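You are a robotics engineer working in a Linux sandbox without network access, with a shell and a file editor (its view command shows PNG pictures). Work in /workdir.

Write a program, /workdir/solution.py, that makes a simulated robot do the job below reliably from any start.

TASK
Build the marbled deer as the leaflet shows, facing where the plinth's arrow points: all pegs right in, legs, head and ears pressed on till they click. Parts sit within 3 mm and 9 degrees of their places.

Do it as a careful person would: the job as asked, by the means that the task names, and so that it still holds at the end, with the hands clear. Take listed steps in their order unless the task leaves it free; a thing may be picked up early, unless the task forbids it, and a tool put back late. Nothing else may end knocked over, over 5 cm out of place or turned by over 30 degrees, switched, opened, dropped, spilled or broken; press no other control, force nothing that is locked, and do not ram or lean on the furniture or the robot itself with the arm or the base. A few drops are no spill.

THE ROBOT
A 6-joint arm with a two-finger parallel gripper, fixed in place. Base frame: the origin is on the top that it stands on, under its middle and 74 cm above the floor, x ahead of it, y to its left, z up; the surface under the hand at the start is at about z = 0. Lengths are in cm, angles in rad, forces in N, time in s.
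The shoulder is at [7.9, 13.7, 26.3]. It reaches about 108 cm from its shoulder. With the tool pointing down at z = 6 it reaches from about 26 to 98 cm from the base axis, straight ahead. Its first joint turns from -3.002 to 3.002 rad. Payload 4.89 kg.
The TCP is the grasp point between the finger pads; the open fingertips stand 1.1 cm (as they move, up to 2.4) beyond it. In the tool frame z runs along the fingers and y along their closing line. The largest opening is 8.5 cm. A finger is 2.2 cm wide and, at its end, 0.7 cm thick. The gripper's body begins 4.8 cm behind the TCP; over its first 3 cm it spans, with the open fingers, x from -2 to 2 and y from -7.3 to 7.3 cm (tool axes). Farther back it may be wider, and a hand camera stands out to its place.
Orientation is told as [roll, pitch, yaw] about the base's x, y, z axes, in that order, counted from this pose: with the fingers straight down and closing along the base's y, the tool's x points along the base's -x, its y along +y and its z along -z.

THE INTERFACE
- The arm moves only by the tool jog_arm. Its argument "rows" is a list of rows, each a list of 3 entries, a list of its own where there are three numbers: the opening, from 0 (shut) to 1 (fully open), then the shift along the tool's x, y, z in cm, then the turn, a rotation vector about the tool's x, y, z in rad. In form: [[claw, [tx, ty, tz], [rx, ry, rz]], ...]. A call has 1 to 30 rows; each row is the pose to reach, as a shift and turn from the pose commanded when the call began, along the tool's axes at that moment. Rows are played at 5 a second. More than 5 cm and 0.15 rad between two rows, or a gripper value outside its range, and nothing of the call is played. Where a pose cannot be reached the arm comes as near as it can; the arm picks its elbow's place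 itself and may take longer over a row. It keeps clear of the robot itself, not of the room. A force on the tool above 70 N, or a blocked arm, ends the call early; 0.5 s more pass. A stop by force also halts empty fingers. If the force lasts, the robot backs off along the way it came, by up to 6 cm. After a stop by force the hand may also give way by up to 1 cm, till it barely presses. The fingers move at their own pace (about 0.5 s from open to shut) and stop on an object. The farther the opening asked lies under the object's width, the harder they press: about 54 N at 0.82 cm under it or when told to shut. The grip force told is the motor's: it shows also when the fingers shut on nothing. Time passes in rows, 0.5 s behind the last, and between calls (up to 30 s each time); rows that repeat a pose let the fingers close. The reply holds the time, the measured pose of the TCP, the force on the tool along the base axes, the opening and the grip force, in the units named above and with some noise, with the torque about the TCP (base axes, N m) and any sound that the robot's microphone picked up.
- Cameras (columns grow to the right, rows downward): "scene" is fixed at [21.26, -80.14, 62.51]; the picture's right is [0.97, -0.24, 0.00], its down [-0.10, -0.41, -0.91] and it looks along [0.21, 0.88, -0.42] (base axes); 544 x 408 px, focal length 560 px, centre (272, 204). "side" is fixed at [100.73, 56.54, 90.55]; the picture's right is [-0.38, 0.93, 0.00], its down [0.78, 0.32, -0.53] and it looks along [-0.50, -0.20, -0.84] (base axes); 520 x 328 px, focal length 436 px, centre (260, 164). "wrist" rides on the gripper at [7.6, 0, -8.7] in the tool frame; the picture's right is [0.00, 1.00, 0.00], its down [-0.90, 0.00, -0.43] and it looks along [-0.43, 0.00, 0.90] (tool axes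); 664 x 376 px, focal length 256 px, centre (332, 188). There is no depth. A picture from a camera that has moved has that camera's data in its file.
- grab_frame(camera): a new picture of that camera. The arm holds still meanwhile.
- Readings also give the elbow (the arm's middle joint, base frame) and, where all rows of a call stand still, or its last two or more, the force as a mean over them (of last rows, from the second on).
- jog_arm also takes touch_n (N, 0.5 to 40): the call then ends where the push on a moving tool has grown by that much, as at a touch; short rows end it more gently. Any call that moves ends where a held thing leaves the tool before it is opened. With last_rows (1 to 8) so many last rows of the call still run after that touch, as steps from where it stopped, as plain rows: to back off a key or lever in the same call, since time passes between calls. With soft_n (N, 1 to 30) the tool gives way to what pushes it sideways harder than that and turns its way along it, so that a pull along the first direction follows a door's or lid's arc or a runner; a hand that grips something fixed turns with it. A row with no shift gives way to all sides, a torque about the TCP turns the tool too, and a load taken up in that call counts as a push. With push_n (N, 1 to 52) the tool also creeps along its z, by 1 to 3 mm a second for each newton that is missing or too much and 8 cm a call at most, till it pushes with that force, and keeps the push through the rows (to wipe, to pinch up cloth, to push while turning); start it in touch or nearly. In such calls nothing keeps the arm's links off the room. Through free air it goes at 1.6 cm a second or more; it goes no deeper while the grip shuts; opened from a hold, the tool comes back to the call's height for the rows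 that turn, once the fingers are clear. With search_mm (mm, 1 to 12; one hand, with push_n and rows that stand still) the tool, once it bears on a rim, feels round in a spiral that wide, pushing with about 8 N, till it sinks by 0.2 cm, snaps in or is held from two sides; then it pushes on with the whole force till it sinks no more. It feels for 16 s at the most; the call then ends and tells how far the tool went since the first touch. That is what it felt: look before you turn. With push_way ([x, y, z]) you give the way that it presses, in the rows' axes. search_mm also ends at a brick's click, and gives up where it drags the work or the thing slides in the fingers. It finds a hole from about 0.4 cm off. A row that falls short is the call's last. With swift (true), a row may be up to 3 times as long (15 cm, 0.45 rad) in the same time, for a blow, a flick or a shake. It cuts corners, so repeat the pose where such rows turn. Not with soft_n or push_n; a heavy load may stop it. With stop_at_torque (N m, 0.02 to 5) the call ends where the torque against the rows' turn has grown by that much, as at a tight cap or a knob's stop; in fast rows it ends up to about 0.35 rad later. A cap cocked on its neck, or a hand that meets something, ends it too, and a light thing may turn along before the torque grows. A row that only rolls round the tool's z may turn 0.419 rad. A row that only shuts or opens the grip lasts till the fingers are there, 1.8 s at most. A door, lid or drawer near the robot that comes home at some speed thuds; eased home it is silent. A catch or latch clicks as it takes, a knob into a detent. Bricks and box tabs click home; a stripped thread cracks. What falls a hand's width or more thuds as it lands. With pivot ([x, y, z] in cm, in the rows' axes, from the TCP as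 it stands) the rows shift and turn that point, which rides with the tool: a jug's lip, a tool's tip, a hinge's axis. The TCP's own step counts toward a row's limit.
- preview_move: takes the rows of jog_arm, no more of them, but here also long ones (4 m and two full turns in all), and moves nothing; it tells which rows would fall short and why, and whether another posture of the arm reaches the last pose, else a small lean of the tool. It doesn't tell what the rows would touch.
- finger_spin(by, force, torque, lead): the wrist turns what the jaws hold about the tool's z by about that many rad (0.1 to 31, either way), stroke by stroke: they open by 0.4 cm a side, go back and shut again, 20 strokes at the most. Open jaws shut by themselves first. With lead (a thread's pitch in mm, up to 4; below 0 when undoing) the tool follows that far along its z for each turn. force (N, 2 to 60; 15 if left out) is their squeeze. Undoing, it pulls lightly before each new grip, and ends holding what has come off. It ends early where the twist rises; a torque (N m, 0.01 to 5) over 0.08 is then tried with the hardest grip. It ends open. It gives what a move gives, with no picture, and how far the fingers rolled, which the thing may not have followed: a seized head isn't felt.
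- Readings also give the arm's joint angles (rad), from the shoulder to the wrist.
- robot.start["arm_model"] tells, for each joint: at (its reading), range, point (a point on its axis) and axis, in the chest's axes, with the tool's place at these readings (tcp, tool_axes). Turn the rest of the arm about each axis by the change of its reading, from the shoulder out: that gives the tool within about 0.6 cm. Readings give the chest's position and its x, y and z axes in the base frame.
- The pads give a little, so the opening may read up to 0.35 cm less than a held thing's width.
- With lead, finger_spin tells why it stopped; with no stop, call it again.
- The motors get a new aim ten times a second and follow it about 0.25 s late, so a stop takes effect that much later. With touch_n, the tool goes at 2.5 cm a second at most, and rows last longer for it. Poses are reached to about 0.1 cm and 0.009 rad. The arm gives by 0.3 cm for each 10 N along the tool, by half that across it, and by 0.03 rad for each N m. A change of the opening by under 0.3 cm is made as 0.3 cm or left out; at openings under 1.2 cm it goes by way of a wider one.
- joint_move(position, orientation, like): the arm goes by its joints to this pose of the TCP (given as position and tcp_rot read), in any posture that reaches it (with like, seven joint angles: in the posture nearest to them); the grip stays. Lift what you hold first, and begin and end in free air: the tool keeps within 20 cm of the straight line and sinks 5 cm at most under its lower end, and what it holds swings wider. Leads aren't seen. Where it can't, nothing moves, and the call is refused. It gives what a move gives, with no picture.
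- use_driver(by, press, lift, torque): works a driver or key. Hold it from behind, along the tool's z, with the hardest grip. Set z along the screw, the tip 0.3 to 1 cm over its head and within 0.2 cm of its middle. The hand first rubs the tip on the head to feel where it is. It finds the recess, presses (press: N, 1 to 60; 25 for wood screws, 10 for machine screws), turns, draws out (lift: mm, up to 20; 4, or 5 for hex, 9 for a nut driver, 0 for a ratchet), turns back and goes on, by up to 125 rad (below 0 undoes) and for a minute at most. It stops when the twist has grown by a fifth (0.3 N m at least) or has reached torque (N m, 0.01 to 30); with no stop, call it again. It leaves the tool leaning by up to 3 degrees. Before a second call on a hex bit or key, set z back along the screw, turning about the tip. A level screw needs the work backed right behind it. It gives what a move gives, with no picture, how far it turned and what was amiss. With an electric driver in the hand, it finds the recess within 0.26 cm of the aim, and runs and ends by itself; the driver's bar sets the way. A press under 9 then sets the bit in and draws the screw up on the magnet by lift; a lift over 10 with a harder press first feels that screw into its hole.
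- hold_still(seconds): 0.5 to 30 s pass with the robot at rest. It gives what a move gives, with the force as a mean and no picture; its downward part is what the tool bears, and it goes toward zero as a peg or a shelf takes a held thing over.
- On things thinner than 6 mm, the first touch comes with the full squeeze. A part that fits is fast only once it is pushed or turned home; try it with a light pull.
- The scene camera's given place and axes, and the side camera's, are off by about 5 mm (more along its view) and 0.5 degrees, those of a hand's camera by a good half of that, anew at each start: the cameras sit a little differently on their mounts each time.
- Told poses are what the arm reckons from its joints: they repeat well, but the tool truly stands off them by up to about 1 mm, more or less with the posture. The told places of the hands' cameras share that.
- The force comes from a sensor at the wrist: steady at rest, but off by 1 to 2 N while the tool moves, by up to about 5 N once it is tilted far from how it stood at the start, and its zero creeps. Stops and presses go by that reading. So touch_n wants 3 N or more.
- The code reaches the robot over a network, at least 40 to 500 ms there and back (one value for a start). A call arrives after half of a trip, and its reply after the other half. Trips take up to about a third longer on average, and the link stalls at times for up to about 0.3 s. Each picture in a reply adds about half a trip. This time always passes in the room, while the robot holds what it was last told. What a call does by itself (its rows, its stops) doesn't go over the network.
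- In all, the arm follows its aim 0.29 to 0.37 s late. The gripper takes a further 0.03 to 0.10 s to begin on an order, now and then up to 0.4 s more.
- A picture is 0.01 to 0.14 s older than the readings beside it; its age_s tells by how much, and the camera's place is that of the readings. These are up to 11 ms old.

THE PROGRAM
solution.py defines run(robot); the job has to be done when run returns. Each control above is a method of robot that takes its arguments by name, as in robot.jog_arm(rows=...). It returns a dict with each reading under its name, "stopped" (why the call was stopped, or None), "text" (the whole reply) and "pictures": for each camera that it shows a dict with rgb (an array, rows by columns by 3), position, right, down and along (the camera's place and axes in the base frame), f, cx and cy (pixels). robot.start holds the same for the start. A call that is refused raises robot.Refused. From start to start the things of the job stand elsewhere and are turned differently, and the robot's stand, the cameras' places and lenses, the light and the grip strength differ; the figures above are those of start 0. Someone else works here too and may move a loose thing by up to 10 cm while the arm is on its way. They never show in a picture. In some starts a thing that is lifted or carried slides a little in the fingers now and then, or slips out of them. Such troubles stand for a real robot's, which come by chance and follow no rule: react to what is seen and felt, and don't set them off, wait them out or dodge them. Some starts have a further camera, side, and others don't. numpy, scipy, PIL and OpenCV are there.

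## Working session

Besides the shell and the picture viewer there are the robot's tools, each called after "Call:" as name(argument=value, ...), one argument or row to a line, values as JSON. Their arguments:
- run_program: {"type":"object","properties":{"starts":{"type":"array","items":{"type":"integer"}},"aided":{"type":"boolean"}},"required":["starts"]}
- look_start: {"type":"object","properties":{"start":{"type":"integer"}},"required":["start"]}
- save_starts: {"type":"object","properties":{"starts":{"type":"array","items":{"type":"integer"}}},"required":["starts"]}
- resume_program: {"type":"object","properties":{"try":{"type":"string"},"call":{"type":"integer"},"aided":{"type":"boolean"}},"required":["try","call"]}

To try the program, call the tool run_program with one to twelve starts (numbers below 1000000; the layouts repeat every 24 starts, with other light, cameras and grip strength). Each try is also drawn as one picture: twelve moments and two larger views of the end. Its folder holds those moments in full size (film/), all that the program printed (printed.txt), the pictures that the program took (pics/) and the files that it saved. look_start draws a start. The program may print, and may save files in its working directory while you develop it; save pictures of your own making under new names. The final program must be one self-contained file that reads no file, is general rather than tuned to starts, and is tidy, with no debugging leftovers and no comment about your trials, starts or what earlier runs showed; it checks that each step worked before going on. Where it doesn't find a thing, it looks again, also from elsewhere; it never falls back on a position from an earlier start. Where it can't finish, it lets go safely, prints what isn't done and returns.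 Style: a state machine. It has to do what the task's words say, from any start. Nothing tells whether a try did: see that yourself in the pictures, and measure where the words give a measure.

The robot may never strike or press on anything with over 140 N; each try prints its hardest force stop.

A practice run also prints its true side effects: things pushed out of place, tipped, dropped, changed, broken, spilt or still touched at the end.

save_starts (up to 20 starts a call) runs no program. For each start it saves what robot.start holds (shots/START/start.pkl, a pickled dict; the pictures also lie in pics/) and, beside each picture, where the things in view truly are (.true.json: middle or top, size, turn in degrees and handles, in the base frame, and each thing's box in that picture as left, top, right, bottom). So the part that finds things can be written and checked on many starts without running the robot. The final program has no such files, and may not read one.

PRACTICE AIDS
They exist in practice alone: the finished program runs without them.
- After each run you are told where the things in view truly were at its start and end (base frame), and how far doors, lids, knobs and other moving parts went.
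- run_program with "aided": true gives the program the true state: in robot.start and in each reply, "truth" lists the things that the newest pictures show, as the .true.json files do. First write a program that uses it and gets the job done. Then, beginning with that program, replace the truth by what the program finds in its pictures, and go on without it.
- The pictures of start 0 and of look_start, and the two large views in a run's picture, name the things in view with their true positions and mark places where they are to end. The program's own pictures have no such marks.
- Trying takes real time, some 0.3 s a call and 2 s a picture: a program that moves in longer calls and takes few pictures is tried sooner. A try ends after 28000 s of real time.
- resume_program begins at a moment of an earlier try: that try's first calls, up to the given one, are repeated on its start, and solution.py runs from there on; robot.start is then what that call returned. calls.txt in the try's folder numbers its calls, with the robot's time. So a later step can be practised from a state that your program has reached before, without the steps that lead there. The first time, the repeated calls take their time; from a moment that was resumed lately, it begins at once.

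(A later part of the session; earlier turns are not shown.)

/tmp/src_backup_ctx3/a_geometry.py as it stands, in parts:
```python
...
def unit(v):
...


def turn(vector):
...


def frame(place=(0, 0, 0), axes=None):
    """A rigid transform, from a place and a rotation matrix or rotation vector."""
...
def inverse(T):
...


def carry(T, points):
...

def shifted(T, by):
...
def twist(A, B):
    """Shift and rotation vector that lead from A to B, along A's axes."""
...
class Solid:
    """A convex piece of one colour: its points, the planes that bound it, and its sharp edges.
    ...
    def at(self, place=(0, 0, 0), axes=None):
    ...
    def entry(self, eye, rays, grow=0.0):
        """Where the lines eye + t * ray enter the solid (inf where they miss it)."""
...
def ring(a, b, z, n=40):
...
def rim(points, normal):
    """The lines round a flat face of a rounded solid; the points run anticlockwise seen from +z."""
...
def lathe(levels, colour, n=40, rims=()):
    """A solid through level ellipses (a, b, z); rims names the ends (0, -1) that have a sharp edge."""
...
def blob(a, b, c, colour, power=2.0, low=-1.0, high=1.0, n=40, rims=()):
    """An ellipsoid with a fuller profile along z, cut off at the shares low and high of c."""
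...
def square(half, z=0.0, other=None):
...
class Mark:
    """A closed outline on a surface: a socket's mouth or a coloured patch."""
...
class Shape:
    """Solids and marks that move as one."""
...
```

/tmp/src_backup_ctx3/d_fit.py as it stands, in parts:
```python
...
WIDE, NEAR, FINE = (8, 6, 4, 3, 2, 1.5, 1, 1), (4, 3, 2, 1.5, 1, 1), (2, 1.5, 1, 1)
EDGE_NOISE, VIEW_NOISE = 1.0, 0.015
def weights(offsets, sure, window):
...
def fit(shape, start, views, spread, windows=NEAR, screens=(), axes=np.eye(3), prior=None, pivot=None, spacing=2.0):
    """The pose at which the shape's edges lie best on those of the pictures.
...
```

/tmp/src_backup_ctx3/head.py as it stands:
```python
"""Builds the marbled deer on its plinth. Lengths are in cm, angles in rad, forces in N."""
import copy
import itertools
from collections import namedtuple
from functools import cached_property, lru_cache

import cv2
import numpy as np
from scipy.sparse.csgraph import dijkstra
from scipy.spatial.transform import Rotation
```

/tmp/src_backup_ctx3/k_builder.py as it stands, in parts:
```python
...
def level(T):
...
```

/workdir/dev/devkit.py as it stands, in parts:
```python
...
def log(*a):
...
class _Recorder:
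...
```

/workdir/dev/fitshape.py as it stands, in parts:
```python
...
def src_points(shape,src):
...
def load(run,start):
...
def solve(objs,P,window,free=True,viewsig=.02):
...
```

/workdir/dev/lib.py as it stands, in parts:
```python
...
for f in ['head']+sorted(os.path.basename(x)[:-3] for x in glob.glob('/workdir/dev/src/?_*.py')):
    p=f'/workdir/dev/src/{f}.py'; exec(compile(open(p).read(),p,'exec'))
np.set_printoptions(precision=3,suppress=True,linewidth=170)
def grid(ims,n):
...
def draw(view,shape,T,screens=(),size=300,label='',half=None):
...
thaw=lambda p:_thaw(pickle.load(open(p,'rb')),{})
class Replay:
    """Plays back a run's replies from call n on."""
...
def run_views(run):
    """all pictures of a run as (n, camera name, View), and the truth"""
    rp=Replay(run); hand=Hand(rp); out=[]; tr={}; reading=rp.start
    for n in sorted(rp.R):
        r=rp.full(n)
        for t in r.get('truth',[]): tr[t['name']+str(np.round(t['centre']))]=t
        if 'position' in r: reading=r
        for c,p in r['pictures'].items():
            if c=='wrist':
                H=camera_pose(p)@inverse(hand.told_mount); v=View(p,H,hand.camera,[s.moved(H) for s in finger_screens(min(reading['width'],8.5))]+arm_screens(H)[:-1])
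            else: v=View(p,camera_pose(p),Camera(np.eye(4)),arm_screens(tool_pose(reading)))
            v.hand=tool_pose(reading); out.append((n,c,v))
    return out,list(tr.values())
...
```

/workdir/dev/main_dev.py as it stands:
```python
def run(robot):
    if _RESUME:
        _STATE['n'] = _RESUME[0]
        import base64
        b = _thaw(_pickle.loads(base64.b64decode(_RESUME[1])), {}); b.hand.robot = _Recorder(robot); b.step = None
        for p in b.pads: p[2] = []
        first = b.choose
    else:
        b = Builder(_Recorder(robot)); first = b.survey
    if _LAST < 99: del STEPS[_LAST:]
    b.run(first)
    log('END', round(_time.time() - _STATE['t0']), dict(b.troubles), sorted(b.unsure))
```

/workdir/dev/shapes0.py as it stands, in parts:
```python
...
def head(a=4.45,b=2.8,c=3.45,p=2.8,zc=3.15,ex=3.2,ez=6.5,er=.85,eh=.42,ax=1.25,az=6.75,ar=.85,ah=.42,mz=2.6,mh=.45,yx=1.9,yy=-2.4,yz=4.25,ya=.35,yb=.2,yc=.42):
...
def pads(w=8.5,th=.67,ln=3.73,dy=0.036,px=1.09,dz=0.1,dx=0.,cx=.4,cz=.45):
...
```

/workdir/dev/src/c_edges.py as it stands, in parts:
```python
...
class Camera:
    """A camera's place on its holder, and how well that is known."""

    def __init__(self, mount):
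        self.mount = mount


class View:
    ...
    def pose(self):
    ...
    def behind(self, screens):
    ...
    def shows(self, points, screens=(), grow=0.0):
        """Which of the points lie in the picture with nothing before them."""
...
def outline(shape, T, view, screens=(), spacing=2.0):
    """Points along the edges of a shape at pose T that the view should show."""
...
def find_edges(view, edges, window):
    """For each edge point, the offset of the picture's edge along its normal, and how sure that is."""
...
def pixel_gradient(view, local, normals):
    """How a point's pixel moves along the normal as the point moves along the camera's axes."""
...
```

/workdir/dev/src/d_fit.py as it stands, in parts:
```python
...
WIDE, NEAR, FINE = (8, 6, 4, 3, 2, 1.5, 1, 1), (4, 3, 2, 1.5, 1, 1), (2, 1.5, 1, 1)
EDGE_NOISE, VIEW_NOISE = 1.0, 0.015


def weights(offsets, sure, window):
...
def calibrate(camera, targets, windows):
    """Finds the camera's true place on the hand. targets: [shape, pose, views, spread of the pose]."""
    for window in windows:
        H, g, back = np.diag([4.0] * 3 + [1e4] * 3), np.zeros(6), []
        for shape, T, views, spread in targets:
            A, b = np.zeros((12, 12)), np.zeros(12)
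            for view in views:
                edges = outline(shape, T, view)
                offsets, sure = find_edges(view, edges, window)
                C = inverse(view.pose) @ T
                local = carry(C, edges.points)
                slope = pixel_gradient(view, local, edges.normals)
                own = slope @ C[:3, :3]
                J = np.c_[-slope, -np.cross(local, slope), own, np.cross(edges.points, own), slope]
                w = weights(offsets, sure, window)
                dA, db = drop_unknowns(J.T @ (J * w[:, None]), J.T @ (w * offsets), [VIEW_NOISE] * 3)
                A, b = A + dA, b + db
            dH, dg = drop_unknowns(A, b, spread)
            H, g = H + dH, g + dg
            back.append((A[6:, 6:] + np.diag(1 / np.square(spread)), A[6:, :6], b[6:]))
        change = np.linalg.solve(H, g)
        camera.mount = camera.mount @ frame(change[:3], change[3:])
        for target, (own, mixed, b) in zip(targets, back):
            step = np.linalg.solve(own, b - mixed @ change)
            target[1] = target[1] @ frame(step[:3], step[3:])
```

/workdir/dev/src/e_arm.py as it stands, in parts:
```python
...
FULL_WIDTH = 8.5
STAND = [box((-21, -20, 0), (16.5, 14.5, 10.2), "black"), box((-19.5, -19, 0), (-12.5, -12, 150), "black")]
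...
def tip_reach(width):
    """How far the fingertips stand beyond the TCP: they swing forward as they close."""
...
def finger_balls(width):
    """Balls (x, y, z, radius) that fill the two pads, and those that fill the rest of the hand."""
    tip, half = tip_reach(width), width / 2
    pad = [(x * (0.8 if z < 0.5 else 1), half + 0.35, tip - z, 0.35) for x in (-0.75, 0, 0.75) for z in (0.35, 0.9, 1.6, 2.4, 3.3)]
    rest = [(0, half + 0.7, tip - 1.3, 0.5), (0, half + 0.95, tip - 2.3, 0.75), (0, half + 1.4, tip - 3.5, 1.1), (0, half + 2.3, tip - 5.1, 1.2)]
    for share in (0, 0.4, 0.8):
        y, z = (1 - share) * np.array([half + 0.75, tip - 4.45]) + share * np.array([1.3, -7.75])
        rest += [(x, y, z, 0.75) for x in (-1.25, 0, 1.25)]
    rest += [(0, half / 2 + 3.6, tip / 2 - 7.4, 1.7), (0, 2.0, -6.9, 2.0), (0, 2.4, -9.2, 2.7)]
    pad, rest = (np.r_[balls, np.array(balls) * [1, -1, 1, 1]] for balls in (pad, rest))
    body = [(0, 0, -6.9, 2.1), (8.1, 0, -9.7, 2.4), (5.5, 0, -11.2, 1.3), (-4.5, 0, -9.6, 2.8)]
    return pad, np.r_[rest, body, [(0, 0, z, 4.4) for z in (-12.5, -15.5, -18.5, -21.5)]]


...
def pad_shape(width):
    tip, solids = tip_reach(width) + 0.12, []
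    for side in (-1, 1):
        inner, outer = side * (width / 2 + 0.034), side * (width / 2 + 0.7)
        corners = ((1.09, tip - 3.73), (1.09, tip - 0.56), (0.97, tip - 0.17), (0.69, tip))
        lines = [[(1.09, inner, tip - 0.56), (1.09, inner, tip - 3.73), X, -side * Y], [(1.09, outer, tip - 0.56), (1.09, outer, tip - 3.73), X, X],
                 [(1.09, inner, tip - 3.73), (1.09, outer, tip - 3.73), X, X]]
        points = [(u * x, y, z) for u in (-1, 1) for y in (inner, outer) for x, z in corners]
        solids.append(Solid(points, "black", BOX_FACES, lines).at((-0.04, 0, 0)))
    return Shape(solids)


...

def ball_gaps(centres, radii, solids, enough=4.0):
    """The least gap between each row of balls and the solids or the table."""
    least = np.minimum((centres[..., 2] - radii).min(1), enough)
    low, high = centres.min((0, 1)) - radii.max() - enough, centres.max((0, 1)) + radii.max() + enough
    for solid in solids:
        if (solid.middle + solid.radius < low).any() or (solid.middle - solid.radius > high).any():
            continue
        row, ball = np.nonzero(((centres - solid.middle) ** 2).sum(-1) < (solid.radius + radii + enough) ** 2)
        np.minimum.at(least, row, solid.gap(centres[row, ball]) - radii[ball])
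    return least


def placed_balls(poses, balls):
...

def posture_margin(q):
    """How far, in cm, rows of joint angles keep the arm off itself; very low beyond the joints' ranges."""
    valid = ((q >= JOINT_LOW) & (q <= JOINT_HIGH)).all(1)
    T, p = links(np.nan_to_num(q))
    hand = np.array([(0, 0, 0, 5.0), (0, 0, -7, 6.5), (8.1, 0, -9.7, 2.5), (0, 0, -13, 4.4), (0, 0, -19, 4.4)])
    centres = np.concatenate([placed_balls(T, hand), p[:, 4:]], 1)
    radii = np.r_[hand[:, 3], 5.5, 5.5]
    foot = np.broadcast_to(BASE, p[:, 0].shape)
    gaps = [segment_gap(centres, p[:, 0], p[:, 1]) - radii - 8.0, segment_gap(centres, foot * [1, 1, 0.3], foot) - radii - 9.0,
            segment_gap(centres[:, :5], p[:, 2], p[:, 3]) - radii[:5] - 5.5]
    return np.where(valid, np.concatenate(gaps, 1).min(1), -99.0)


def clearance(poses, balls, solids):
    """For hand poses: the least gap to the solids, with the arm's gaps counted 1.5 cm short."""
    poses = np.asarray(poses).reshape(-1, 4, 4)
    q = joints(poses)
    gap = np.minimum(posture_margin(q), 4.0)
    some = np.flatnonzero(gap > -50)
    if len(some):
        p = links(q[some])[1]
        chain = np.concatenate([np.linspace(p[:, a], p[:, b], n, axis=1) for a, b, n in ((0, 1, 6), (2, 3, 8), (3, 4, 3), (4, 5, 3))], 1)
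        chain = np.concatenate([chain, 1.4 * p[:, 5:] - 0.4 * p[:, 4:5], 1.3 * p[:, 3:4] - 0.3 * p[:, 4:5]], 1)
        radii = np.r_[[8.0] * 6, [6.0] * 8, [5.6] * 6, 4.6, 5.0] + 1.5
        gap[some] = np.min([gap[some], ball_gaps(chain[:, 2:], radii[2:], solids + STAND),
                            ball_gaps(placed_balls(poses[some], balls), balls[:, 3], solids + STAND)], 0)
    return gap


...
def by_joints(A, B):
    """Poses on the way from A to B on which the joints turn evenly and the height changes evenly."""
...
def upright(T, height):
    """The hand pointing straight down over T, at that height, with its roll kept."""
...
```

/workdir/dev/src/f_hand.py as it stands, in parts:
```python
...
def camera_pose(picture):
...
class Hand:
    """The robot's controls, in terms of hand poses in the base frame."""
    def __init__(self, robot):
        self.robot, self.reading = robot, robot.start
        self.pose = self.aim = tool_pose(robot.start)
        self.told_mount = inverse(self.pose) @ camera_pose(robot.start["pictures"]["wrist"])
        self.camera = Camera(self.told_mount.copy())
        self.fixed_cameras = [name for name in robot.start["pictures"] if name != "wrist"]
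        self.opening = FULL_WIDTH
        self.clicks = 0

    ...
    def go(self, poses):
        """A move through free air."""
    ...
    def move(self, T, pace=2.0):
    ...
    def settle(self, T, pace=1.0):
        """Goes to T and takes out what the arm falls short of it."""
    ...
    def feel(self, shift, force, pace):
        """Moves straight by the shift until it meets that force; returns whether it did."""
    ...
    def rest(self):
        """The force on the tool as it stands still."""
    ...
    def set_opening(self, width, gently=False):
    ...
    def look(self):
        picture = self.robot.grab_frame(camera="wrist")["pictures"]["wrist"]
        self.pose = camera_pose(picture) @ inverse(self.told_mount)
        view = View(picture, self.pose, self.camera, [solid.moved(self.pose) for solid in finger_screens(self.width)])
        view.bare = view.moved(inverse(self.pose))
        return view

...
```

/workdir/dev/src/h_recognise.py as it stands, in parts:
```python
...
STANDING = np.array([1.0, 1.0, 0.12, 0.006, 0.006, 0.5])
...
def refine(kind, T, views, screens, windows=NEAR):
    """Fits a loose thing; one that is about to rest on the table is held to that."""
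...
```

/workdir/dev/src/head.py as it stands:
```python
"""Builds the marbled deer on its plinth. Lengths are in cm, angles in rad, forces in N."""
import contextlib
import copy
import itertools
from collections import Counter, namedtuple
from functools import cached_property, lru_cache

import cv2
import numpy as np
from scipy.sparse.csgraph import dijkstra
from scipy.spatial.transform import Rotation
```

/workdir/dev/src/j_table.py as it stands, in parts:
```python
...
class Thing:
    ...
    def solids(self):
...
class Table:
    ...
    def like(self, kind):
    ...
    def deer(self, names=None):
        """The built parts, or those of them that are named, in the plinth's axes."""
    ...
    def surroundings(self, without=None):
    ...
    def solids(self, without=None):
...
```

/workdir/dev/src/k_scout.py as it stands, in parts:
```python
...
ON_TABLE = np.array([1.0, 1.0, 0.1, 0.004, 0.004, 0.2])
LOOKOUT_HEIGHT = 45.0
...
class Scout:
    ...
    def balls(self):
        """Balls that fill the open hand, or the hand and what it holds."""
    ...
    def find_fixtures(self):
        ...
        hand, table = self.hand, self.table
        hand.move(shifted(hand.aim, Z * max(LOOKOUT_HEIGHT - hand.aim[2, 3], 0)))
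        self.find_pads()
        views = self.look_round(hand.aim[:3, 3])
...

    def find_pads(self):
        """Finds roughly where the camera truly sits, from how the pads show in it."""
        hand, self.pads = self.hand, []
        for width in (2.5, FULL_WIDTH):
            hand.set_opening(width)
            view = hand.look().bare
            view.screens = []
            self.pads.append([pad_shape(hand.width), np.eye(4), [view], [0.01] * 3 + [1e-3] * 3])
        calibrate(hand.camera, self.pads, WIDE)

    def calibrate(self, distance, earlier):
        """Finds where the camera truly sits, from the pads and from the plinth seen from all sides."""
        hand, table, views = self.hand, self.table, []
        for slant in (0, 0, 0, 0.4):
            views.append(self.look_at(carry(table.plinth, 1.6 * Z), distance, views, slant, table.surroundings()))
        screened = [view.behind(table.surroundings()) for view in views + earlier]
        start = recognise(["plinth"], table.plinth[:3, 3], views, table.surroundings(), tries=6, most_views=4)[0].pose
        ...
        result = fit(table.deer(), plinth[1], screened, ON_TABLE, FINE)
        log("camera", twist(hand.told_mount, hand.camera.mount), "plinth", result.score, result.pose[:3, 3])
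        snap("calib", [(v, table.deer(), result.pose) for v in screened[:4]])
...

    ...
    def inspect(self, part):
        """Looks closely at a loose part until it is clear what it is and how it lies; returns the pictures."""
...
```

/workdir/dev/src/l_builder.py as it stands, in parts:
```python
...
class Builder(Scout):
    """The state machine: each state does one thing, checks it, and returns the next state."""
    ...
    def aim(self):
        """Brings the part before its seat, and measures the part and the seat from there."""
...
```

View /tmp/a.png

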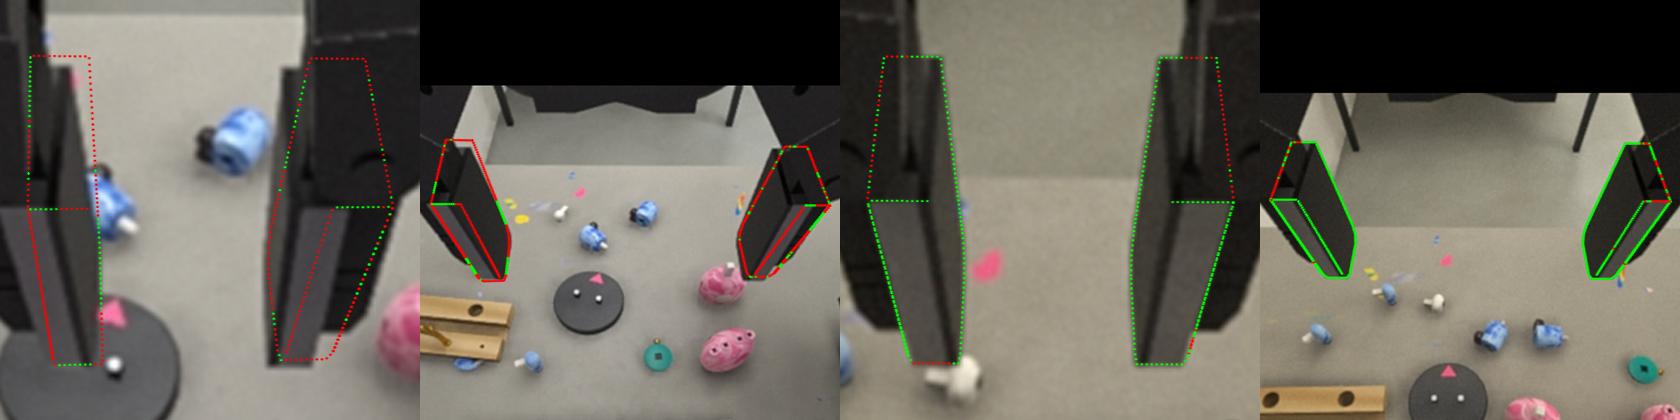

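```bash
cd /workdir; cat > dev/main_x.py <<'E'
def run(robot):
    h = Hand(_Recorder(robot))
    h.move(shifted(h.aim, Z * 10))
    R0 = upright(h.aim, 0)[:3, :3]
    for place in [(34, 36), (30, 92)]:
        h.go(by_joints(h.aim, frame((*place, 30), R0)))
        out = unit(np.array([place[0] - 6, place[1], 0.0]))
        R = np.c_[out, np.cross(-Z, out), -Z]
        h.go(by_joints(h.aim, frame((*place, 20), R)))
        for w, ay, ax in [(2.1, 0, 0), (3.3, 0, 0), (6.0, 0, 0), (2.1, 0.3, 0), (2.1, 0.6, 0), (2.1, 0.9, 0), (2.1, 0, 0.2)][:7 if place[1] < 50 else 4]:
            h.set_opening(w)
            Q = R @ turn(Y * ay) @ turn(X * ax)
            tip = np.array([*place, 1.6])
            h.settle(frame(tip - Q[:, 2] * tip_reach(w), Q), 2)
            f0 = h.rest()
            h.feel(-Z * 2.0, 3, 0.06)
            z1 = h.pose[2, 3]
            f1 = h.rest() - f0
            tipz = carry(h.pose, Z * tip_reach(h.width))[2]
            P = carry(h.pose, pad_shape(h.width).points)[:, 2].min()
            sharp = carry(h.pose, [(x, y * (h.width / 2 + 0.7), tip_reach(h.width)) for x in (-1.1, 1.1) for y in (-1, 1)])[:, 2].min()
            b = finger_balls(round(h.width, 1))[0]
            log(place, w, ay, ax, 'tipz', tipz, 'visual', P, 'sharp', sharp, 'balls', (carry(h.pose, b[:, :3])[:, 2] - b[:, 3]).min(), 'F', f1, z1 - h.pose[2, 3], h.width)
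            h.move(shifted(h.aim, Z * 3))
        h.move(shifted(h.aim, Z * 27))
E
python3 dev/build.py dev main_x.py
```

```text
2324 lines
```

Call:
run_program(
  starts=[49],
  aided=true,
)

```text
start 49: the program crashed; ended at 85 s after 37 calls; force stops 0; side effects: none; picture: runs/019_start49/film.png
truly, at the start (base frame, cm): deer plinth middle [22.4, 62.4, 1.6], turned 90.0 degrees; deer body middle [19.4, 49.3, 4.6], turned 74.0 degrees; bell collar middle [28.0, 28.4, 0.6], turned -9.0 degrees; deer antler middle [15.9, 82.3, 4.3], turned 91.0 degrees; deer arm middle [41.5, 74.5, 2.7], turned -78.0 degrees; deer antler middle [15.8, 86.8, 4.3], turned -89.0 degrees; deer arm middle [33.0, 85.3, 2.7], turned -46.0 degrees; deer muzzle middle [40.7, 65.5, 1.3], turned -9.0 degrees; deer tail middle [8.7, 51.1, 1.0], turned -121.0 degrees; deer leg middle [34.6, 54.7, 1.6], turned -30.0 degrees; deer leg middle [34.2, 44.4, 1.6], turned -94.0 degrees; deer head middle [16.7, 29.3, 3.4], turned -168.0 degrees; deer ear middle [11.8, 67.3, 0.5], turned -86.0 degrees; leaflet middle [-8.6, 60.5, 13.3], turned 82.0 degrees; parts block middle [19.1, 84.6, 1.2], turned 91.0 degrees
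truly, at the end (base frame, cm): deer plinth middle [22.4, 62.4, 1.6], turned 90.0 degrees; deer body middle [19.4, 49.3, 4.6], turned 74.0 degrees; bell collar middle [28.0, 28.4, 0.6], turned -9.0 degrees; deer antler middle [15.9, 82.3, 4.3], turned 91.0 degrees; deer arm middle [41.5, 74.5, 2.7], turned -78.0 degrees; deer antler middle [15.8, 86.8, 4.3], turned -89.0 degrees; deer arm middle [33.0, 85.3, 2.7], turned -46.0 degrees; deer muzzle middle [40.7, 65.5, 1.3], turned -9.0 degrees; deer tail middle [8.7, 51.1, 1.0], turned -121.0 degrees; deer leg middle [34.6, 54.7, 1.6], turned -30.0 degrees; deer leg middle [34.2, 44.4, 1.6], turned -94.0 degrees; deer head middle [16.7, 29.3, 3.4], turned -168.0 degrees; deer ear middle [11.8, 67.3, 0.5], turned -86.0 degrees
Traceback (most recent call last):
  File "solution.py", line 2313, in run
    h.settle(frame(tip - Q[:, 2] * tip_reach(w), Q), 2)
    ~~~~~~~~^^^^^^^^^^^^^^^^^^^^^^^^^^^^^^^^^^^^^^^^^^^
  File "solution.py", line 939, in settle
    self.move(T, pace)
    ~~~~~~~~~^^^^^^^^^
  File "solution.py", line 935, in move
    self.go(straight(self.aim, T, pace))
    ~~~~~~~^^^^^^^^^^^^^^^^^^^^^^^^^^^^^
  File "solution.py", line 930, in go
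    raise Trouble(f"a move was cut short: {stopped}")
<run_path>.Trouble: a move was cut short: out of reach
```

```bash
cd /workdir; cut -c1-200 runs/019*/log.txt
```

```text
[10] (34, 36) 2.1 0 0 tipz 0.001 visual -0.12 sharp -0.001 balls -0.001 F [-0.3  -0.13 -0.19] 0.0 2.12
[16] (34, 36) 3.3 0 0 tipz 0.004 visual -0.116 sharp 0.004 balls 0.002 F [ 0.19  0.5  -0.1 ] 0.0 3.32
[22] (34, 36) 6.0 0 0 tipz -0.031 visual -0.151 sharp -0.031 balls -0.031 F [-1.06  0.54  0.4 ] 0.0 6.0
[28] (34, 36) 2.1 0.3 0 tipz 0.307 visual -0.024 sharp -0.018 balls 0.113 F [ 0.33 -0.53  0.5 ] 0.0 2.12
[34] (34, 36) 2.1 0.6 0 tipz 0.615 visual 0.086 sharp -0.006 balls 0.215 F [-0.34  0.65  0.87] 0.0 2.12
[37]    !  ["out of reach, approached as far as the arm can: row 3 (row 3: the arm would meet the robot's body; short by 0.6 cm and 0.07 rad)"]
```

```bash
cd /workdir
cat dev/fitshape.py | sed -n 1,103p | cut -c1-220; python3 - <<'E'
import json,glob
seen={}
for f in glob.glob('/workdir/shots/1/pics/*.true.json'):
    for t in json.load(open(f))['things']: seen[t['name']]=(t.get('size'),t['centre'][2])
print(seen)
E
```

```text
from lib import *
exec(open('/workdir/dev/shapes0.py').read())
R0=np.diag([-1.,1,-1])
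def tool_of(r): return frame(r['position'],Rotation.from_euler('xyz',r['tcp_rot']).as_matrix()@R0)
def cam_of(p):
    U,_,V=np.linalg.svd(np.c_[p['right'],p['down'],p['along']]); return frame(p['position'],U@V)
def src_points(shape,src):
    out=np.zeros((len(src),3)); k,o,i,j=src[:,:4].astype(int).T; t=src[:,4:]
    for kk,oo in set(zip(k,o)):
        m=(k==kk)&(o==oo)
        if kk==1: L=shape.solids[oo].lines[i[m]]; a,b=L[:,0],L[:,1]
        else: P=(shape.solids[oo] if kk==0 else shape.marks[-1-oo]).points; a,b=P[i[m]],P[j[m]]
        out[m]=a+(b-a)*t[m]
    return out
FIX=dict(plinth={'az'},ear={'hand'},pads={'w'})
def defaults(f): return {k:v.default for k,v in inspect.signature(f).parameters.items()}
class Obj: pass
def load(run,start):
    d=pickle.load(open(f'/workdir/shots/{start}/start.pkl','rb')); given=inverse(tool_of(d))@cam_of(d['pictures']['wrist']); cam=Camera(given.copy())
    objs=[]
    for k,t in enumerate(pickle.load(open(f'/workdir/runs/{run}/truth.pkl','rb'))):
        if ' ' not in t['name']: continue
        n=t['name'].split()[1]; fs=sorted(glob.glob(f'/workdir/runs/{run}/{n}_{k}_*.pkl'))
        if n=='block': fs=sorted(glob.glob(f'/workdir/runs/{run}/antler_*0[0-3].pkl')+glob.glob(f'/workdir/runs/{run}/ear_1?_0[0-2].pkl')+glob.glob(f'/workdir/runs/{run}/pads?.pkl')+glob.glob(f'/workdir/runs/{run}/over?.
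        if not fs: continue
        o=Obj(); o.kind=n; o.t=t; o.views=[]; o.extra={}; o.cam=cam; o.run=run
        for f in fs:
            p=pickle.load(open(f,'rb'))['pictures']['wrist']; H=cam_of(p)@inverse(given)
            o.views.append(View(p,H,cam,[s.moved(H) for s in fingers(8.5)]))
        objs.append(o)
    for f in sorted(glob.glob(f'/workdir/runs/{run}/pads?.pkl'))[:5]+[None]:
        q=pickle.load(open(f,'rb')) if f else d; w=(q['r'] if f else q)['width']
        o=Obj(); o.kind='pads'; o.t=dict(tilt=9,centre=0*Z,yaw=0); o.extra={'w':w}; o.cam=cam; o.run=f or start; o.T=np.eye(4)
        o.views=[View(q['pictures']['wrist'],np.eye(4),cam,[])]; objs.append(o)
    return objs,cam
def shape_of(o,P): return globals()[o.kind](**{**P[o.kind],**o.extra})
def solve(objs,P,window,free=True,viewsig=.02):
    cams=list({id(o.cam):o.cam for o in objs}.values()); kinds=sorted({o.kind for o in objs}); ix={}; n=0
    for c in cams: ix[id(c)]=n; n+=6
    for o in objs: ix[id(o)]=n; n+=6
    names={k:[a for a in P[k] if a not in FIX.get(k,())] if free else [] for k in kinds}
    for k in kinds: ix[k]=n; n+=len(names[k])
    H=np.zeros((n,n)); g=np.zeros(n); placed={id(o):shape_of(o,P).moved(o.T) for o in objs}
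    for o in objs:
        sh=shape_of(o,P); scr=[s for q in objs if q is not o and q.run==o.run for s in placed[id(q)].solids]; o.scr=scr
        var=[shape_of(o,{o.kind:{**P[o.kind],a:P[o.kind][a]+1e-3}}) for a in names[o.kind]]; res=[];ws=[]
        for v in o.views:
            e=outline(sh,o.T,v,scr); off,w=find_edges(v,e,window)
            if len(off)<10: continue
            C=inverse(v.pose)@o.T; L=carry(C,e.points); G=pixel_gradient(v,L,e.normals); Go=G@C[:3,:3]
            base=src_points(sh,e.source)
            J=np.c_[-G,-np.cross(L,G),Go,np.cross(e.points,Go),np.array([((src_points(s,e.source)-base)*Go).sum(1)/1e-3 for s in var]).reshape(len(var),len(off)).T]
            ww=w/(1+(off/(.45*window))**2)**2/.5**2; res.append(off);ws.append(w)
            idx=np.r_[ix[id(o.cam)]+np.arange(6),ix[id(o)]+np.arange(6),ix[o.kind]+np.arange(len(var))].astype(int)
            A=J.T@(J*ww[:,None]); b=J.T@(ww*off)
            K=np.linalg.inv(A[:3,:3]+np.eye(3)/viewsig**2); b=b-A[:,:3]@K@b[:3]; A=A-A[:,:3]@K@A[:3]
            H[np.ix_(idx,idx)]+=A; g[idx]+=b
        res=np.concatenate(res);ws=np.concatenate(ws); o.stat=(np.median(abs(res[ws>.3])),((abs(res)<.7)&(ws>.15)).mean())
        i=ix[id(o)]; H[i:i+6,i:i+6]+=np.eye(6)*(1e9 if o.kind=='pads' else 4)
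        if o.t['tilt']==0 and o.kind!='antler':
            up=o.T[2,:3]; r=np.r_[-.07-o.T[2,3],up[1],-up[0]]; W=np.array([1/.01**2,1/.004**2,1/.004**2])
            H[[i+2,i+3,i+4],[i+2,i+3,i+4]]+=W; g[i+2:i+5]+=W*np.r_[r[0],-up[1],up[0]]
    for k in kinds:
        D=defaults(globals()[k])
        for j,a in enumerate(names[k]):
            w=1/(.6 if a in('p','tp','hp') else .25)**2; H[ix[k]+j,ix[k]+j]+=w*3; g[ix[k]+j]+=w*(D[a]-P[k][a])
    x=np.linalg.solve(H+np.eye(n)*1,g)
    for c in cams: i=ix[id(c)]; c.mount=c.mount@frame(x[i:i+3],x[i+3:i+6])
    for o in objs: i=ix[id(o)]; o.T=o.T@frame(x[i:i+3],x[i+3:i+6])
    for k in kinds:
        for j,a in enumerate(names[k]): P[k][a]+=x[ix[k]+j]
def init(objs,P):
    for o in objs:
        if o.kind=='pads': continue
        t=o.t; yaw=turn(Z*np.radians(t['yaw'])); cands=[]
        if t['tilt']<20: opts=[({'hand':h} if o.kind=='ear' else {},yaw) for h in ((1,-1) if o.kind=='ear' else (1,))]
        elif o.kind=='ear': opts=[({'hand':h},yaw@turn(Z*a*np.pi/2)@turn(X*np.radians(t['tilt']))) for h in(1,-1) for a in range(4)]
        else: opts=[({},yaw@turn(Z*a*np.pi/2)@turn(Y*s*np.radians(t['tilt']))) for s in(1,-1) for a in range(4)]
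        for ex,R in opts:
            o.extra=ex; sh=shape_of(o,P); mid=sh.middle-([0,0,.6] if o.kind=='antler' else 0*Z); T=frame(t['centre']-R@mid,R); sc=0
            for v in o.views[:5]:
                e=outline(sh,T,v); off,w=find_edges(v,e,4); sc+=(w*np.exp(-off**2/18)*(likeness(v.sample(e.pixels-4*e.normals),'blue')>.5 if o.kind in('ear','leg') else 1)).sum()
            cands.append((sc,ex,T))
        _,o.extra,o.T=max(cands,key=lambda c:c[0])
KINDS='plinth leg body head arm muzzle tail collar ear antler block pads'.split()
if __name__=='__main__':
    P={k:defaults(globals()[k]) for k in KINDS}; objs=[]; cams=[]
    for run,s in [a.split(':') for a in sys.argv[1:]]:
        ob,cam=load(run,int(s)); g=cam.mount.copy(); init(ob,P)
        for w in(8,6,4,3): solve([o for o in ob if o.kind in('plinth','collar','arm','pads')],P,w,False)
        objs+=ob; cams.append((cam,g))
    for w in(6,4,3,3): solve(objs,P,w,False)
    for w in(4,4,3,3,2,2,2,1.5,1.5,1,1,1): solve(objs,P,w)
    for cam,g in cams: print('mount',cam.mount[:3,3],twist(g,cam.mount))
    for k in KINDS: print(k,', '.join(f'{a}={v:.3f}' for a,v in P[k].items()),np.ptp(globals()[k](**P[k]).points,axis=0))
    for o in objs:
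        sh=shape_of(o,P); o.kind=='pads' or print(o.kind,o.extra,len(o.views),np.array(o.stat),carry(o.T,sh.middle)-o.t['centre'],Rotation.from_matrix(o.T[:3,:3]).as_euler('xyz',True),o.t['yaw'])
    pickle.dump((objs,P),open('/workdir/dev/objs.pkl','wb'))
    pickle.dump(P,open('/workdir/dev/params.pkl','wb'))
    for k in KINDS:
        ims=[draw(v,shape_of(o,P),o.T,o.scr,260) for o in objs if o.kind==k for v in o.views]
        ims=[ims[i] for i in np.unique(np.linspace(0,len(ims)-1,6).astype(int))]
        cv2.imwrite(f'/workdir/pics/fit_{k}.png',grid(ims,6))
{'deer plinth': ([13.0, 13.0, 3.2], 1.6), 'deer body': ([8.1, 5.7, 9.2], 4.6), 'bell collar': ([5.0, 6.0, 1.1], 0.6), 'deer antler': ([2.8, 1.4, 7.0], 4.3), 'deer arm': ([3.8, 2.6, 5.3], 2.7), 'deer muzzle': ([3.6, 4.0, 2.6], 1.3), 'deer tail': ([2.2, 4.0, 2.0], 1.0), 'deer leg': ([3.6, 5.0, 5.8], 1.6), 'deer head': ([8.9, 5.7, 6.8], 3.4), 'deer ear': ([3.4, 1.3, 4.5], 0.5)}
```

```bash
cd /workdir; python3 - <<'E'
import re
def sub(f,a,b,n=1):
    p=f'/workdir/dev/src/{f}.py'; s=open(p).read(); assert s.count(a)>=1,(f,a); assert n==0 or s.count(a)==n,(f,a,s.count(a)); open(p,'w').write(s.replace(a,b))
open('/workdir/dev/ed.py','w').write('''def sub(f,a,b,n=1):
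    import glob
    p=glob.glob(f'/workdir/dev/src/{f}_*.py')[0]; s=open(p).read(); assert s.count(a)>=1,(f,a); assert n==0 or s.count(a)==n,(f,a,s.count(a)); open(p,'w').write(s.replace(a,b))
def swap(f,name,new):
    """replaces a def (or method) by name"""
    import glob,re
    p=glob.glob(f'/workdir/dev/src/{f}_*.py')[0]; L=open(p).read().split('\\n')
    i=[k for k,l in enumerate(L) if re.match(rf'\\s*def {name}\\(',l)]; assert len(i)==1,(name,i); i=i[0]
    ind=len(L[i])-len(L[i].lstrip()); j=i+1
    while j<len(L) and (not L[j].strip() or len(L[j])-len(L[j].lstrip())>ind): j+=1
    while not L[j-1].strip(): j-=1
    L[i:j]=new.strip('\\n').split('\\n') if new.strip() else []; open(p,'w').write('\\n'.join(L))
''')
E
cd dev; python3 - <<'E'
from ed import *
sub('e',"tip, solids = tip_reach(width) + 0.12, []","tip, solids = tip_reach(width), []")
sub('e',"""    pad = [(x * (0.8 if z < 0.5 else 1), half + 0.35, tip - z, 0.35) for x in (-0.75, 0, 0.75) for z in (0.35, 0.9, 1.6, 2.4, 3.3)]
""","""    pad = [(x, half + 0.35, tip - z, 0.35) for x in (-0.75, 0, 0.75) for z in (0.35, 0.9, 1.6, 2.4, 3.3)]
    pad += [(x, half + y, tip - 0.04, 0.05) for x in (-1.06, 1.06) for y in (0.05, 0.65)]
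""")
sub('e','''def clearance(poses, balls, solids):
    """For hand poses: the least gap to the solids, with the arm's gaps counted 1.5 cm short."""''','''def clearance(poses, balls, solids, level=0.0):
    """For hand poses: the least gap to the solids and to that level, with the arm's gaps counted 1.5 cm short."""''')
sub('e',"ball_gaps(placed_balls(poses[some], balls), balls[:, 3], solids + STAND)], 0)","ball_gaps(placed_balls(poses[some], balls), balls[:, 3], solids + STAND, level)], 0)")
sub('e','''def ball_gaps(centres, radii, solids, enough=4.0):
    """The least gap between each row of balls and the solids or the table."""
    least = np.minimum((centres[..., 2] - radii).min(1), enough)''','''def ball_gaps(centres, radii, solids, level=0.0, enough=4.0):
    """The least gap between each row of balls and the solids or that level."""
    least = np.minimum((centres[..., 2] - radii).min(1) - level, enough)''')
sub('e','''def posture_margin(q):''','''def tip_height(poses, width):
    """How high the lowest corner of the fingertips stands."""
    up = poses[..., 2, :]
    return up[..., 3] + up[..., 2] * tip_reach(width) - 1.1 * np.abs(up[..., 0]) - (width / 2 + 0.7) * np.abs(up[..., 1])


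def posture_margin(q):''')
# camera prior
sub('c','''    """A camera's place on its holder, and how well that is known."""

    def __init__(self, mount):
        self.mount = mount''','''    """A camera's place on its holder, as told and as found."""

    def __init__(self, mount):
        self.told = self.mount = mount''')
sub('d','''        H, g, back = np.diag([4.0] * 3 + [1e4] * 3), np.zeros(6), []
''','''        H = np.diag(1 / np.square(MOUNT_ERROR))
        g, back = H @ twist(camera.mount, camera.told), []
''')
sub('d',"EDGE_NOISE, VIEW_NOISE = 1.0, 0.015\n","EDGE_NOISE, VIEW_NOISE = 1.0, 0.015\nMOUNT_ERROR = np.array([0.2, 0.2, 0.3, 0.002, 0.002, 0.002])\n")
sub('f','''        self.told_mount = inverse(self.pose) @ camera_pose(robot.start["pictures"]["wrist"])
        self.camera = Camera(self.told_mount.copy())
''','''        self.camera = Camera(inverse(self.pose) @ camera_pose(robot.start["pictures"]["wrist"]))
''')
sub('f',"inverse(self.told_mount)","inverse(self.camera.told)")
sub('k',"twist(hand.told_mount, hand.camera.mount)","twist(hand.camera.told, hand.camera.mount)")
swap('k','find_pads','''
    def find_pads(self):
        """Finds roughly where the camera truly sits, from how the pads show in it."""
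        hand, camera, self.pads, found = self.hand, self.hand.camera, [], []
        for width in (2.5, FULL_WIDTH):
            hand.set_opening(width)
            view = hand.look().bare
            view.screens = []
            self.pads.append([pad_shape(hand.width), np.eye(4), [view], [0.01] * 3 + [1e-3] * 3])
        for offset in itertools.product((0, -0.25, 0.25, -0.5, 0.5), (0, -0.3, 0.3), (0, -0.45, 0.45)):
            camera.mount = camera.told @ frame(offset)
            calibrate(camera, [[shape, np.eye(4), views, spread] for shape, _, views, spread in self.pads], (6, 4, 3, 2, 1.5, 1))
            found.append((np.mean([fit(shape, T, views, spread, (1,)).score for shape, T, views, spread in self.pads]), camera.mount))
        camera.mount = max(found, key=lambda entry: entry[0])[1]
        log("pads", max(entry[0] for entry in found), twist(camera.told, camera.mount))
''')
E
sed -i 's/hand.told_mount/hand.camera.told/g' lib.py
cat > t.py <<'E'
from lib import *
for run in ['018_start51','018_start49','017_start38','017_start45']:
    rp=Replay(run); b=Builder(rp); h=b.hand; t=time.time()
    h.move(shifted(h.aim, Z * max(LOOKOUT_HEIGHT - h.aim[2, 3], 0)))
    try: b.find_pads()
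    except EOFError as e: print(e); continue
    print(time.time()-t)
    if run[:3]!='018': continue
    k=thaw(sorted(glob.glob(rp.d+'/k*left_leg.pkl'))[0]); V=[(n,v) for n,c,v in run_views(run)[0] if c=='wrist']
    a,c={'018_start51':((61,70),(88,97)),'018_start49':((34,43),(68,76))}[run]
    vs=[v for n,v in V if a[0]<=n<=a[1] or c[0]<=n<=c[1]]
    for v in vs: v.camera=h.camera
    vs=[v.behind(k.table.surroundings()) for v in vs]; tb=k.table
    pl=[tb.deer(), fit(tb.deer(), tb.plinth, vs, ON_TABLE, WIDE).pose, vs, [1, 1, 1, 0.003, 0.003, 0.2]]
    calibrate(h.camera,b.pads+[pl],NEAR+FINE); r=fit(tb.deer(),pl[1],vs,ON_TABLE,FINE); print(len(vs),twist(h.camera.told,h.camera.mount),r.score,r.pose[:3,3],[p[1][:3,3] for p in b.pads])
    pickle.dump(h.camera.mount,open(f'/tmp/mount_{run}.pkl','wb'))
E
python3 t.py
```

```text
pads 0.816 [-0.297  0.158 -0.286 -0.    -0.    -0.001]
1.982386589050293
8 [-0.284  0.128 -0.218 -0.002  0.001 -0.001] 0.923996603154091 [17.836 54.713 -0.056] [array([-0.023,  0.025,  0.04 ]), array([0.012, 0.02 , 0.012])]
pads 0.819 [ 0.068  0.198  0.217 -0.    -0.001 -0.002]
2.112766742706299
8 [ 0.086  0.163  0.283 -0.003 -0.001 -0.002] 0.881331507797416 [22.432 62.463 -0.019] [array([-0.031,  0.016,  0.062]), array([0.014, 0.019, 0.008])]
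pads 0.811 [-0.009  0.082  0.342 -0.    -0.    -0.001]
2.225264072418213
pads 0.797 [-0.127  0.067 -0.193 -0.001  0.001  0.001]
2.0967049598693848
```

```bash
cd /workdir/dev; sed -i 's/MOUNT_ERROR = np.array(\[0.2, 0.2, 0.3, 0.002, 0.002, 0.002\])/MOUNT_ERROR = np.array([0.2, 0.2, 0.3, 0.004, 0.004, 0.004])/' src/d_fit.py; python3 t.py | grep -v pads | head -4 | cut -c1-100
cat > t2.py <<'E'
from lib import *
from fitshape import src_points
def collar(r=2.49,h=0.55,by=-2.906,bz=0.42,br=0.583,hole=0.626):
    disc = lathe([(r, r, 0), (r, r, h)], "teal", 48, rims=(0, -1))
    bell = blob(br, br, br, "gold", low=-0.7, n=24).at((0, by, bz))
    return Shape([disc, bell], [Mark(square(hole, h), Z, "gap"), Mark(square(hole), -Z, "gap")])
objs=[]
for run,(a,c) in {'018_start49':(338,355),'018_start51':(360,377)}.items():
    V=[(n,v) for n,cc,v in run_views(run)[0] if cc=='wrist' and a<=n<=c]; V[0][1].camera.mount=pickle.load(open(f'/tmp/mount_{run}.pkl','rb'))
    k=thaw(sorted(glob.glob(f'/workdir/runs/{run}/k*collar.pkl'))[0]); part=k.table.like('collar')[0]; scr=k.table.solids(part)
    vs=[v.behind(scr) for n,v in V if v.shows(part.place[None]).all() and np.linalg.norm(v.pose[:3,3]-part.place)<30]
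    T=refine('collar',part.pose,vs,[],WIDE).pose; objs.append([vs,T]); print(len(vs),T[:3,3])
P={k:v.default for k,v in inspect.signature(collar).parameters.items()}; names=list(P)
for w in (4,4,3,3,2,2,1.5,1,1,1):
    n=len(names); H=np.eye(n+12)*1.0; g=np.zeros(n+12); sh=collar(**P); var=[collar(**{**P,a:P[a]+1e-3}) for a in names]
    for i,(vs,T) in enumerate(objs):
        for v in vs:
            e=outline(sh,T,v); off,sure=find_edges(v,e,w); C=inverse(v.pose)@T; G=pixel_gradient(v,carry(C,e.points),e.normals)@C[:3,:3]; base=src_points(sh,e.source)
            J=np.c_[np.array([((src_points(s,e.source)-base)*G).sum(1)/1e-3 for s in var]).T,G,np.cross(e.points,G)]; ww=weights(off,sure,w); idx=np.r_[np.arange(n),n+6*i+np.arange(6)]
            H[np.ix_(idx,idx)]+=J.T@(J*ww[:,None]); g[idx]+=J.T@(ww*off)
        j=n+6*i; H[j+2,j+2]+=1e6; g[j+2]+=1e6*(-0.04-T[2,3]); H[j+3,j+3]+=1e7; H[j+4,j+4]+=1e7
    x=np.linalg.solve(H,g)
    for j,a in enumerate(names): P[a]+=x[j]
    for i,o in enumerate(objs): o[1]=o[1]@frame(x[n+6*i:n+6*i+3],x[n+6*i+3:n+6*i+6])
print({k:round(v,3) for k,v in P.items()}); sh=collar(**P)
print([fit(sh,T,vs,STANDING,FINE).score for vs,T in objs])
cv2.imwrite('/tmp/a.png',grid([draw(v,sh,T,size=330) for vs,T in objs for v in vs[:4]],4))
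E
python3 t2.py
```

```text
2.016231060028076
8 [-0.292  0.118 -0.218 -0.003  0.001 -0.002] 0.9228917803736226 [17.836 54.713 -0.054] [array([-0.0
2.078127861022949
8 [ 0.078  0.143  0.281 -0.004 -0.    -0.004] 0.8787355977238064 [22.432 62.464 -0.015] [array([-0.0
6 [28.081 28.923  0.103]
5 [ 7.07  42.25   0.099]
{'r': np.float64(2.465), 'h': np.float64(0.713), 'by': np.float64(-2.886), 'bz': np.float64(0.547), 'br': np.float64(0.566), 'hole': np.float64(0.614)}
[np.float64(0.6761277791470219), np.float64(0.8727501397494252)]
```

View /tmp/a.png

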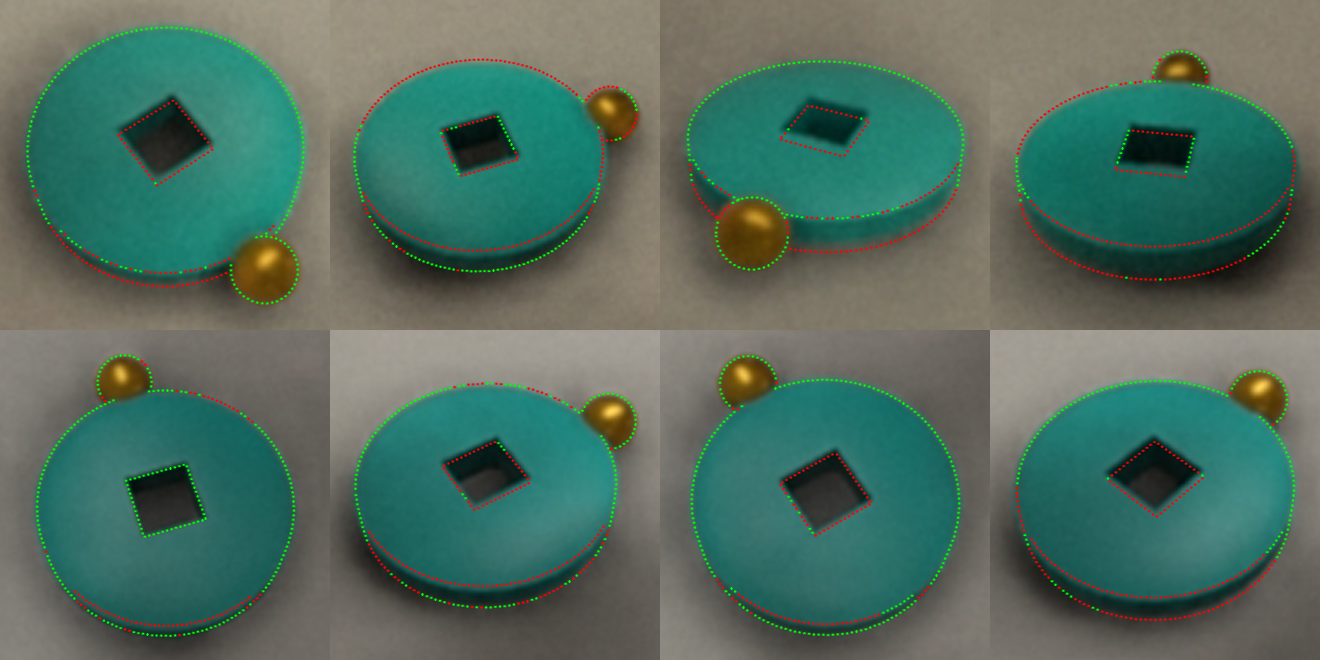

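```bash
cd /workdir/dev; python3 - <<'E'
s=open('t2.py').read()
a=s.index('def collar'); b=s.index('objs=[]')
s=s[:a]+'''def collar(r=2.49,h=0.6,h0=0.1,hh=0.8,by=-2.886,bz=0.547,br=0.566,hole=0.614,r0=2.4):
    disc = lathe([(r0, r0, 0), (r, r, h0), (r, r, h), (1.8, 1.8, h+(hh-h)*0.55), (0.8, 0.8, hh)], "teal", 48)
    disc = Solid(disc.points, "teal", lines=rim(ring(r, r, h, 48), Z))
    bell = blob(br, br, br, "gold", low=-0.9, n=24).at((0, by, bz))
    return Shape([disc, bell], [Mark(square(hole, hh), Z, "gap"), Mark(square(hole), -Z, "gap")])
'''+s[b:]
s=s.replace("(4,4,3,3,2,2,1.5,1,1,1)","(4,4,3,3,3,2,2,2,1.5,1.5,1,1,1)")
open('t2.py','w').write(s)
E
python3 t2.py
```

```text
6 [28.081 28.923  0.103]
5 [ 7.07  42.25   0.099]
{'r': np.float64(2.49), 'h': np.float64(0.661), 'h0': np.float64(0.188), 'hh': np.float64(0.897), 'by': np.float64(-2.906), 'bz': np.float64(0.547), 'br': np.float64(0.568), 'hole': np.float64(0.609), 'r0': np.float64(2.266)}
[np.float64(0.9071849891144957), np.float64(0.9531027520154685)]
```

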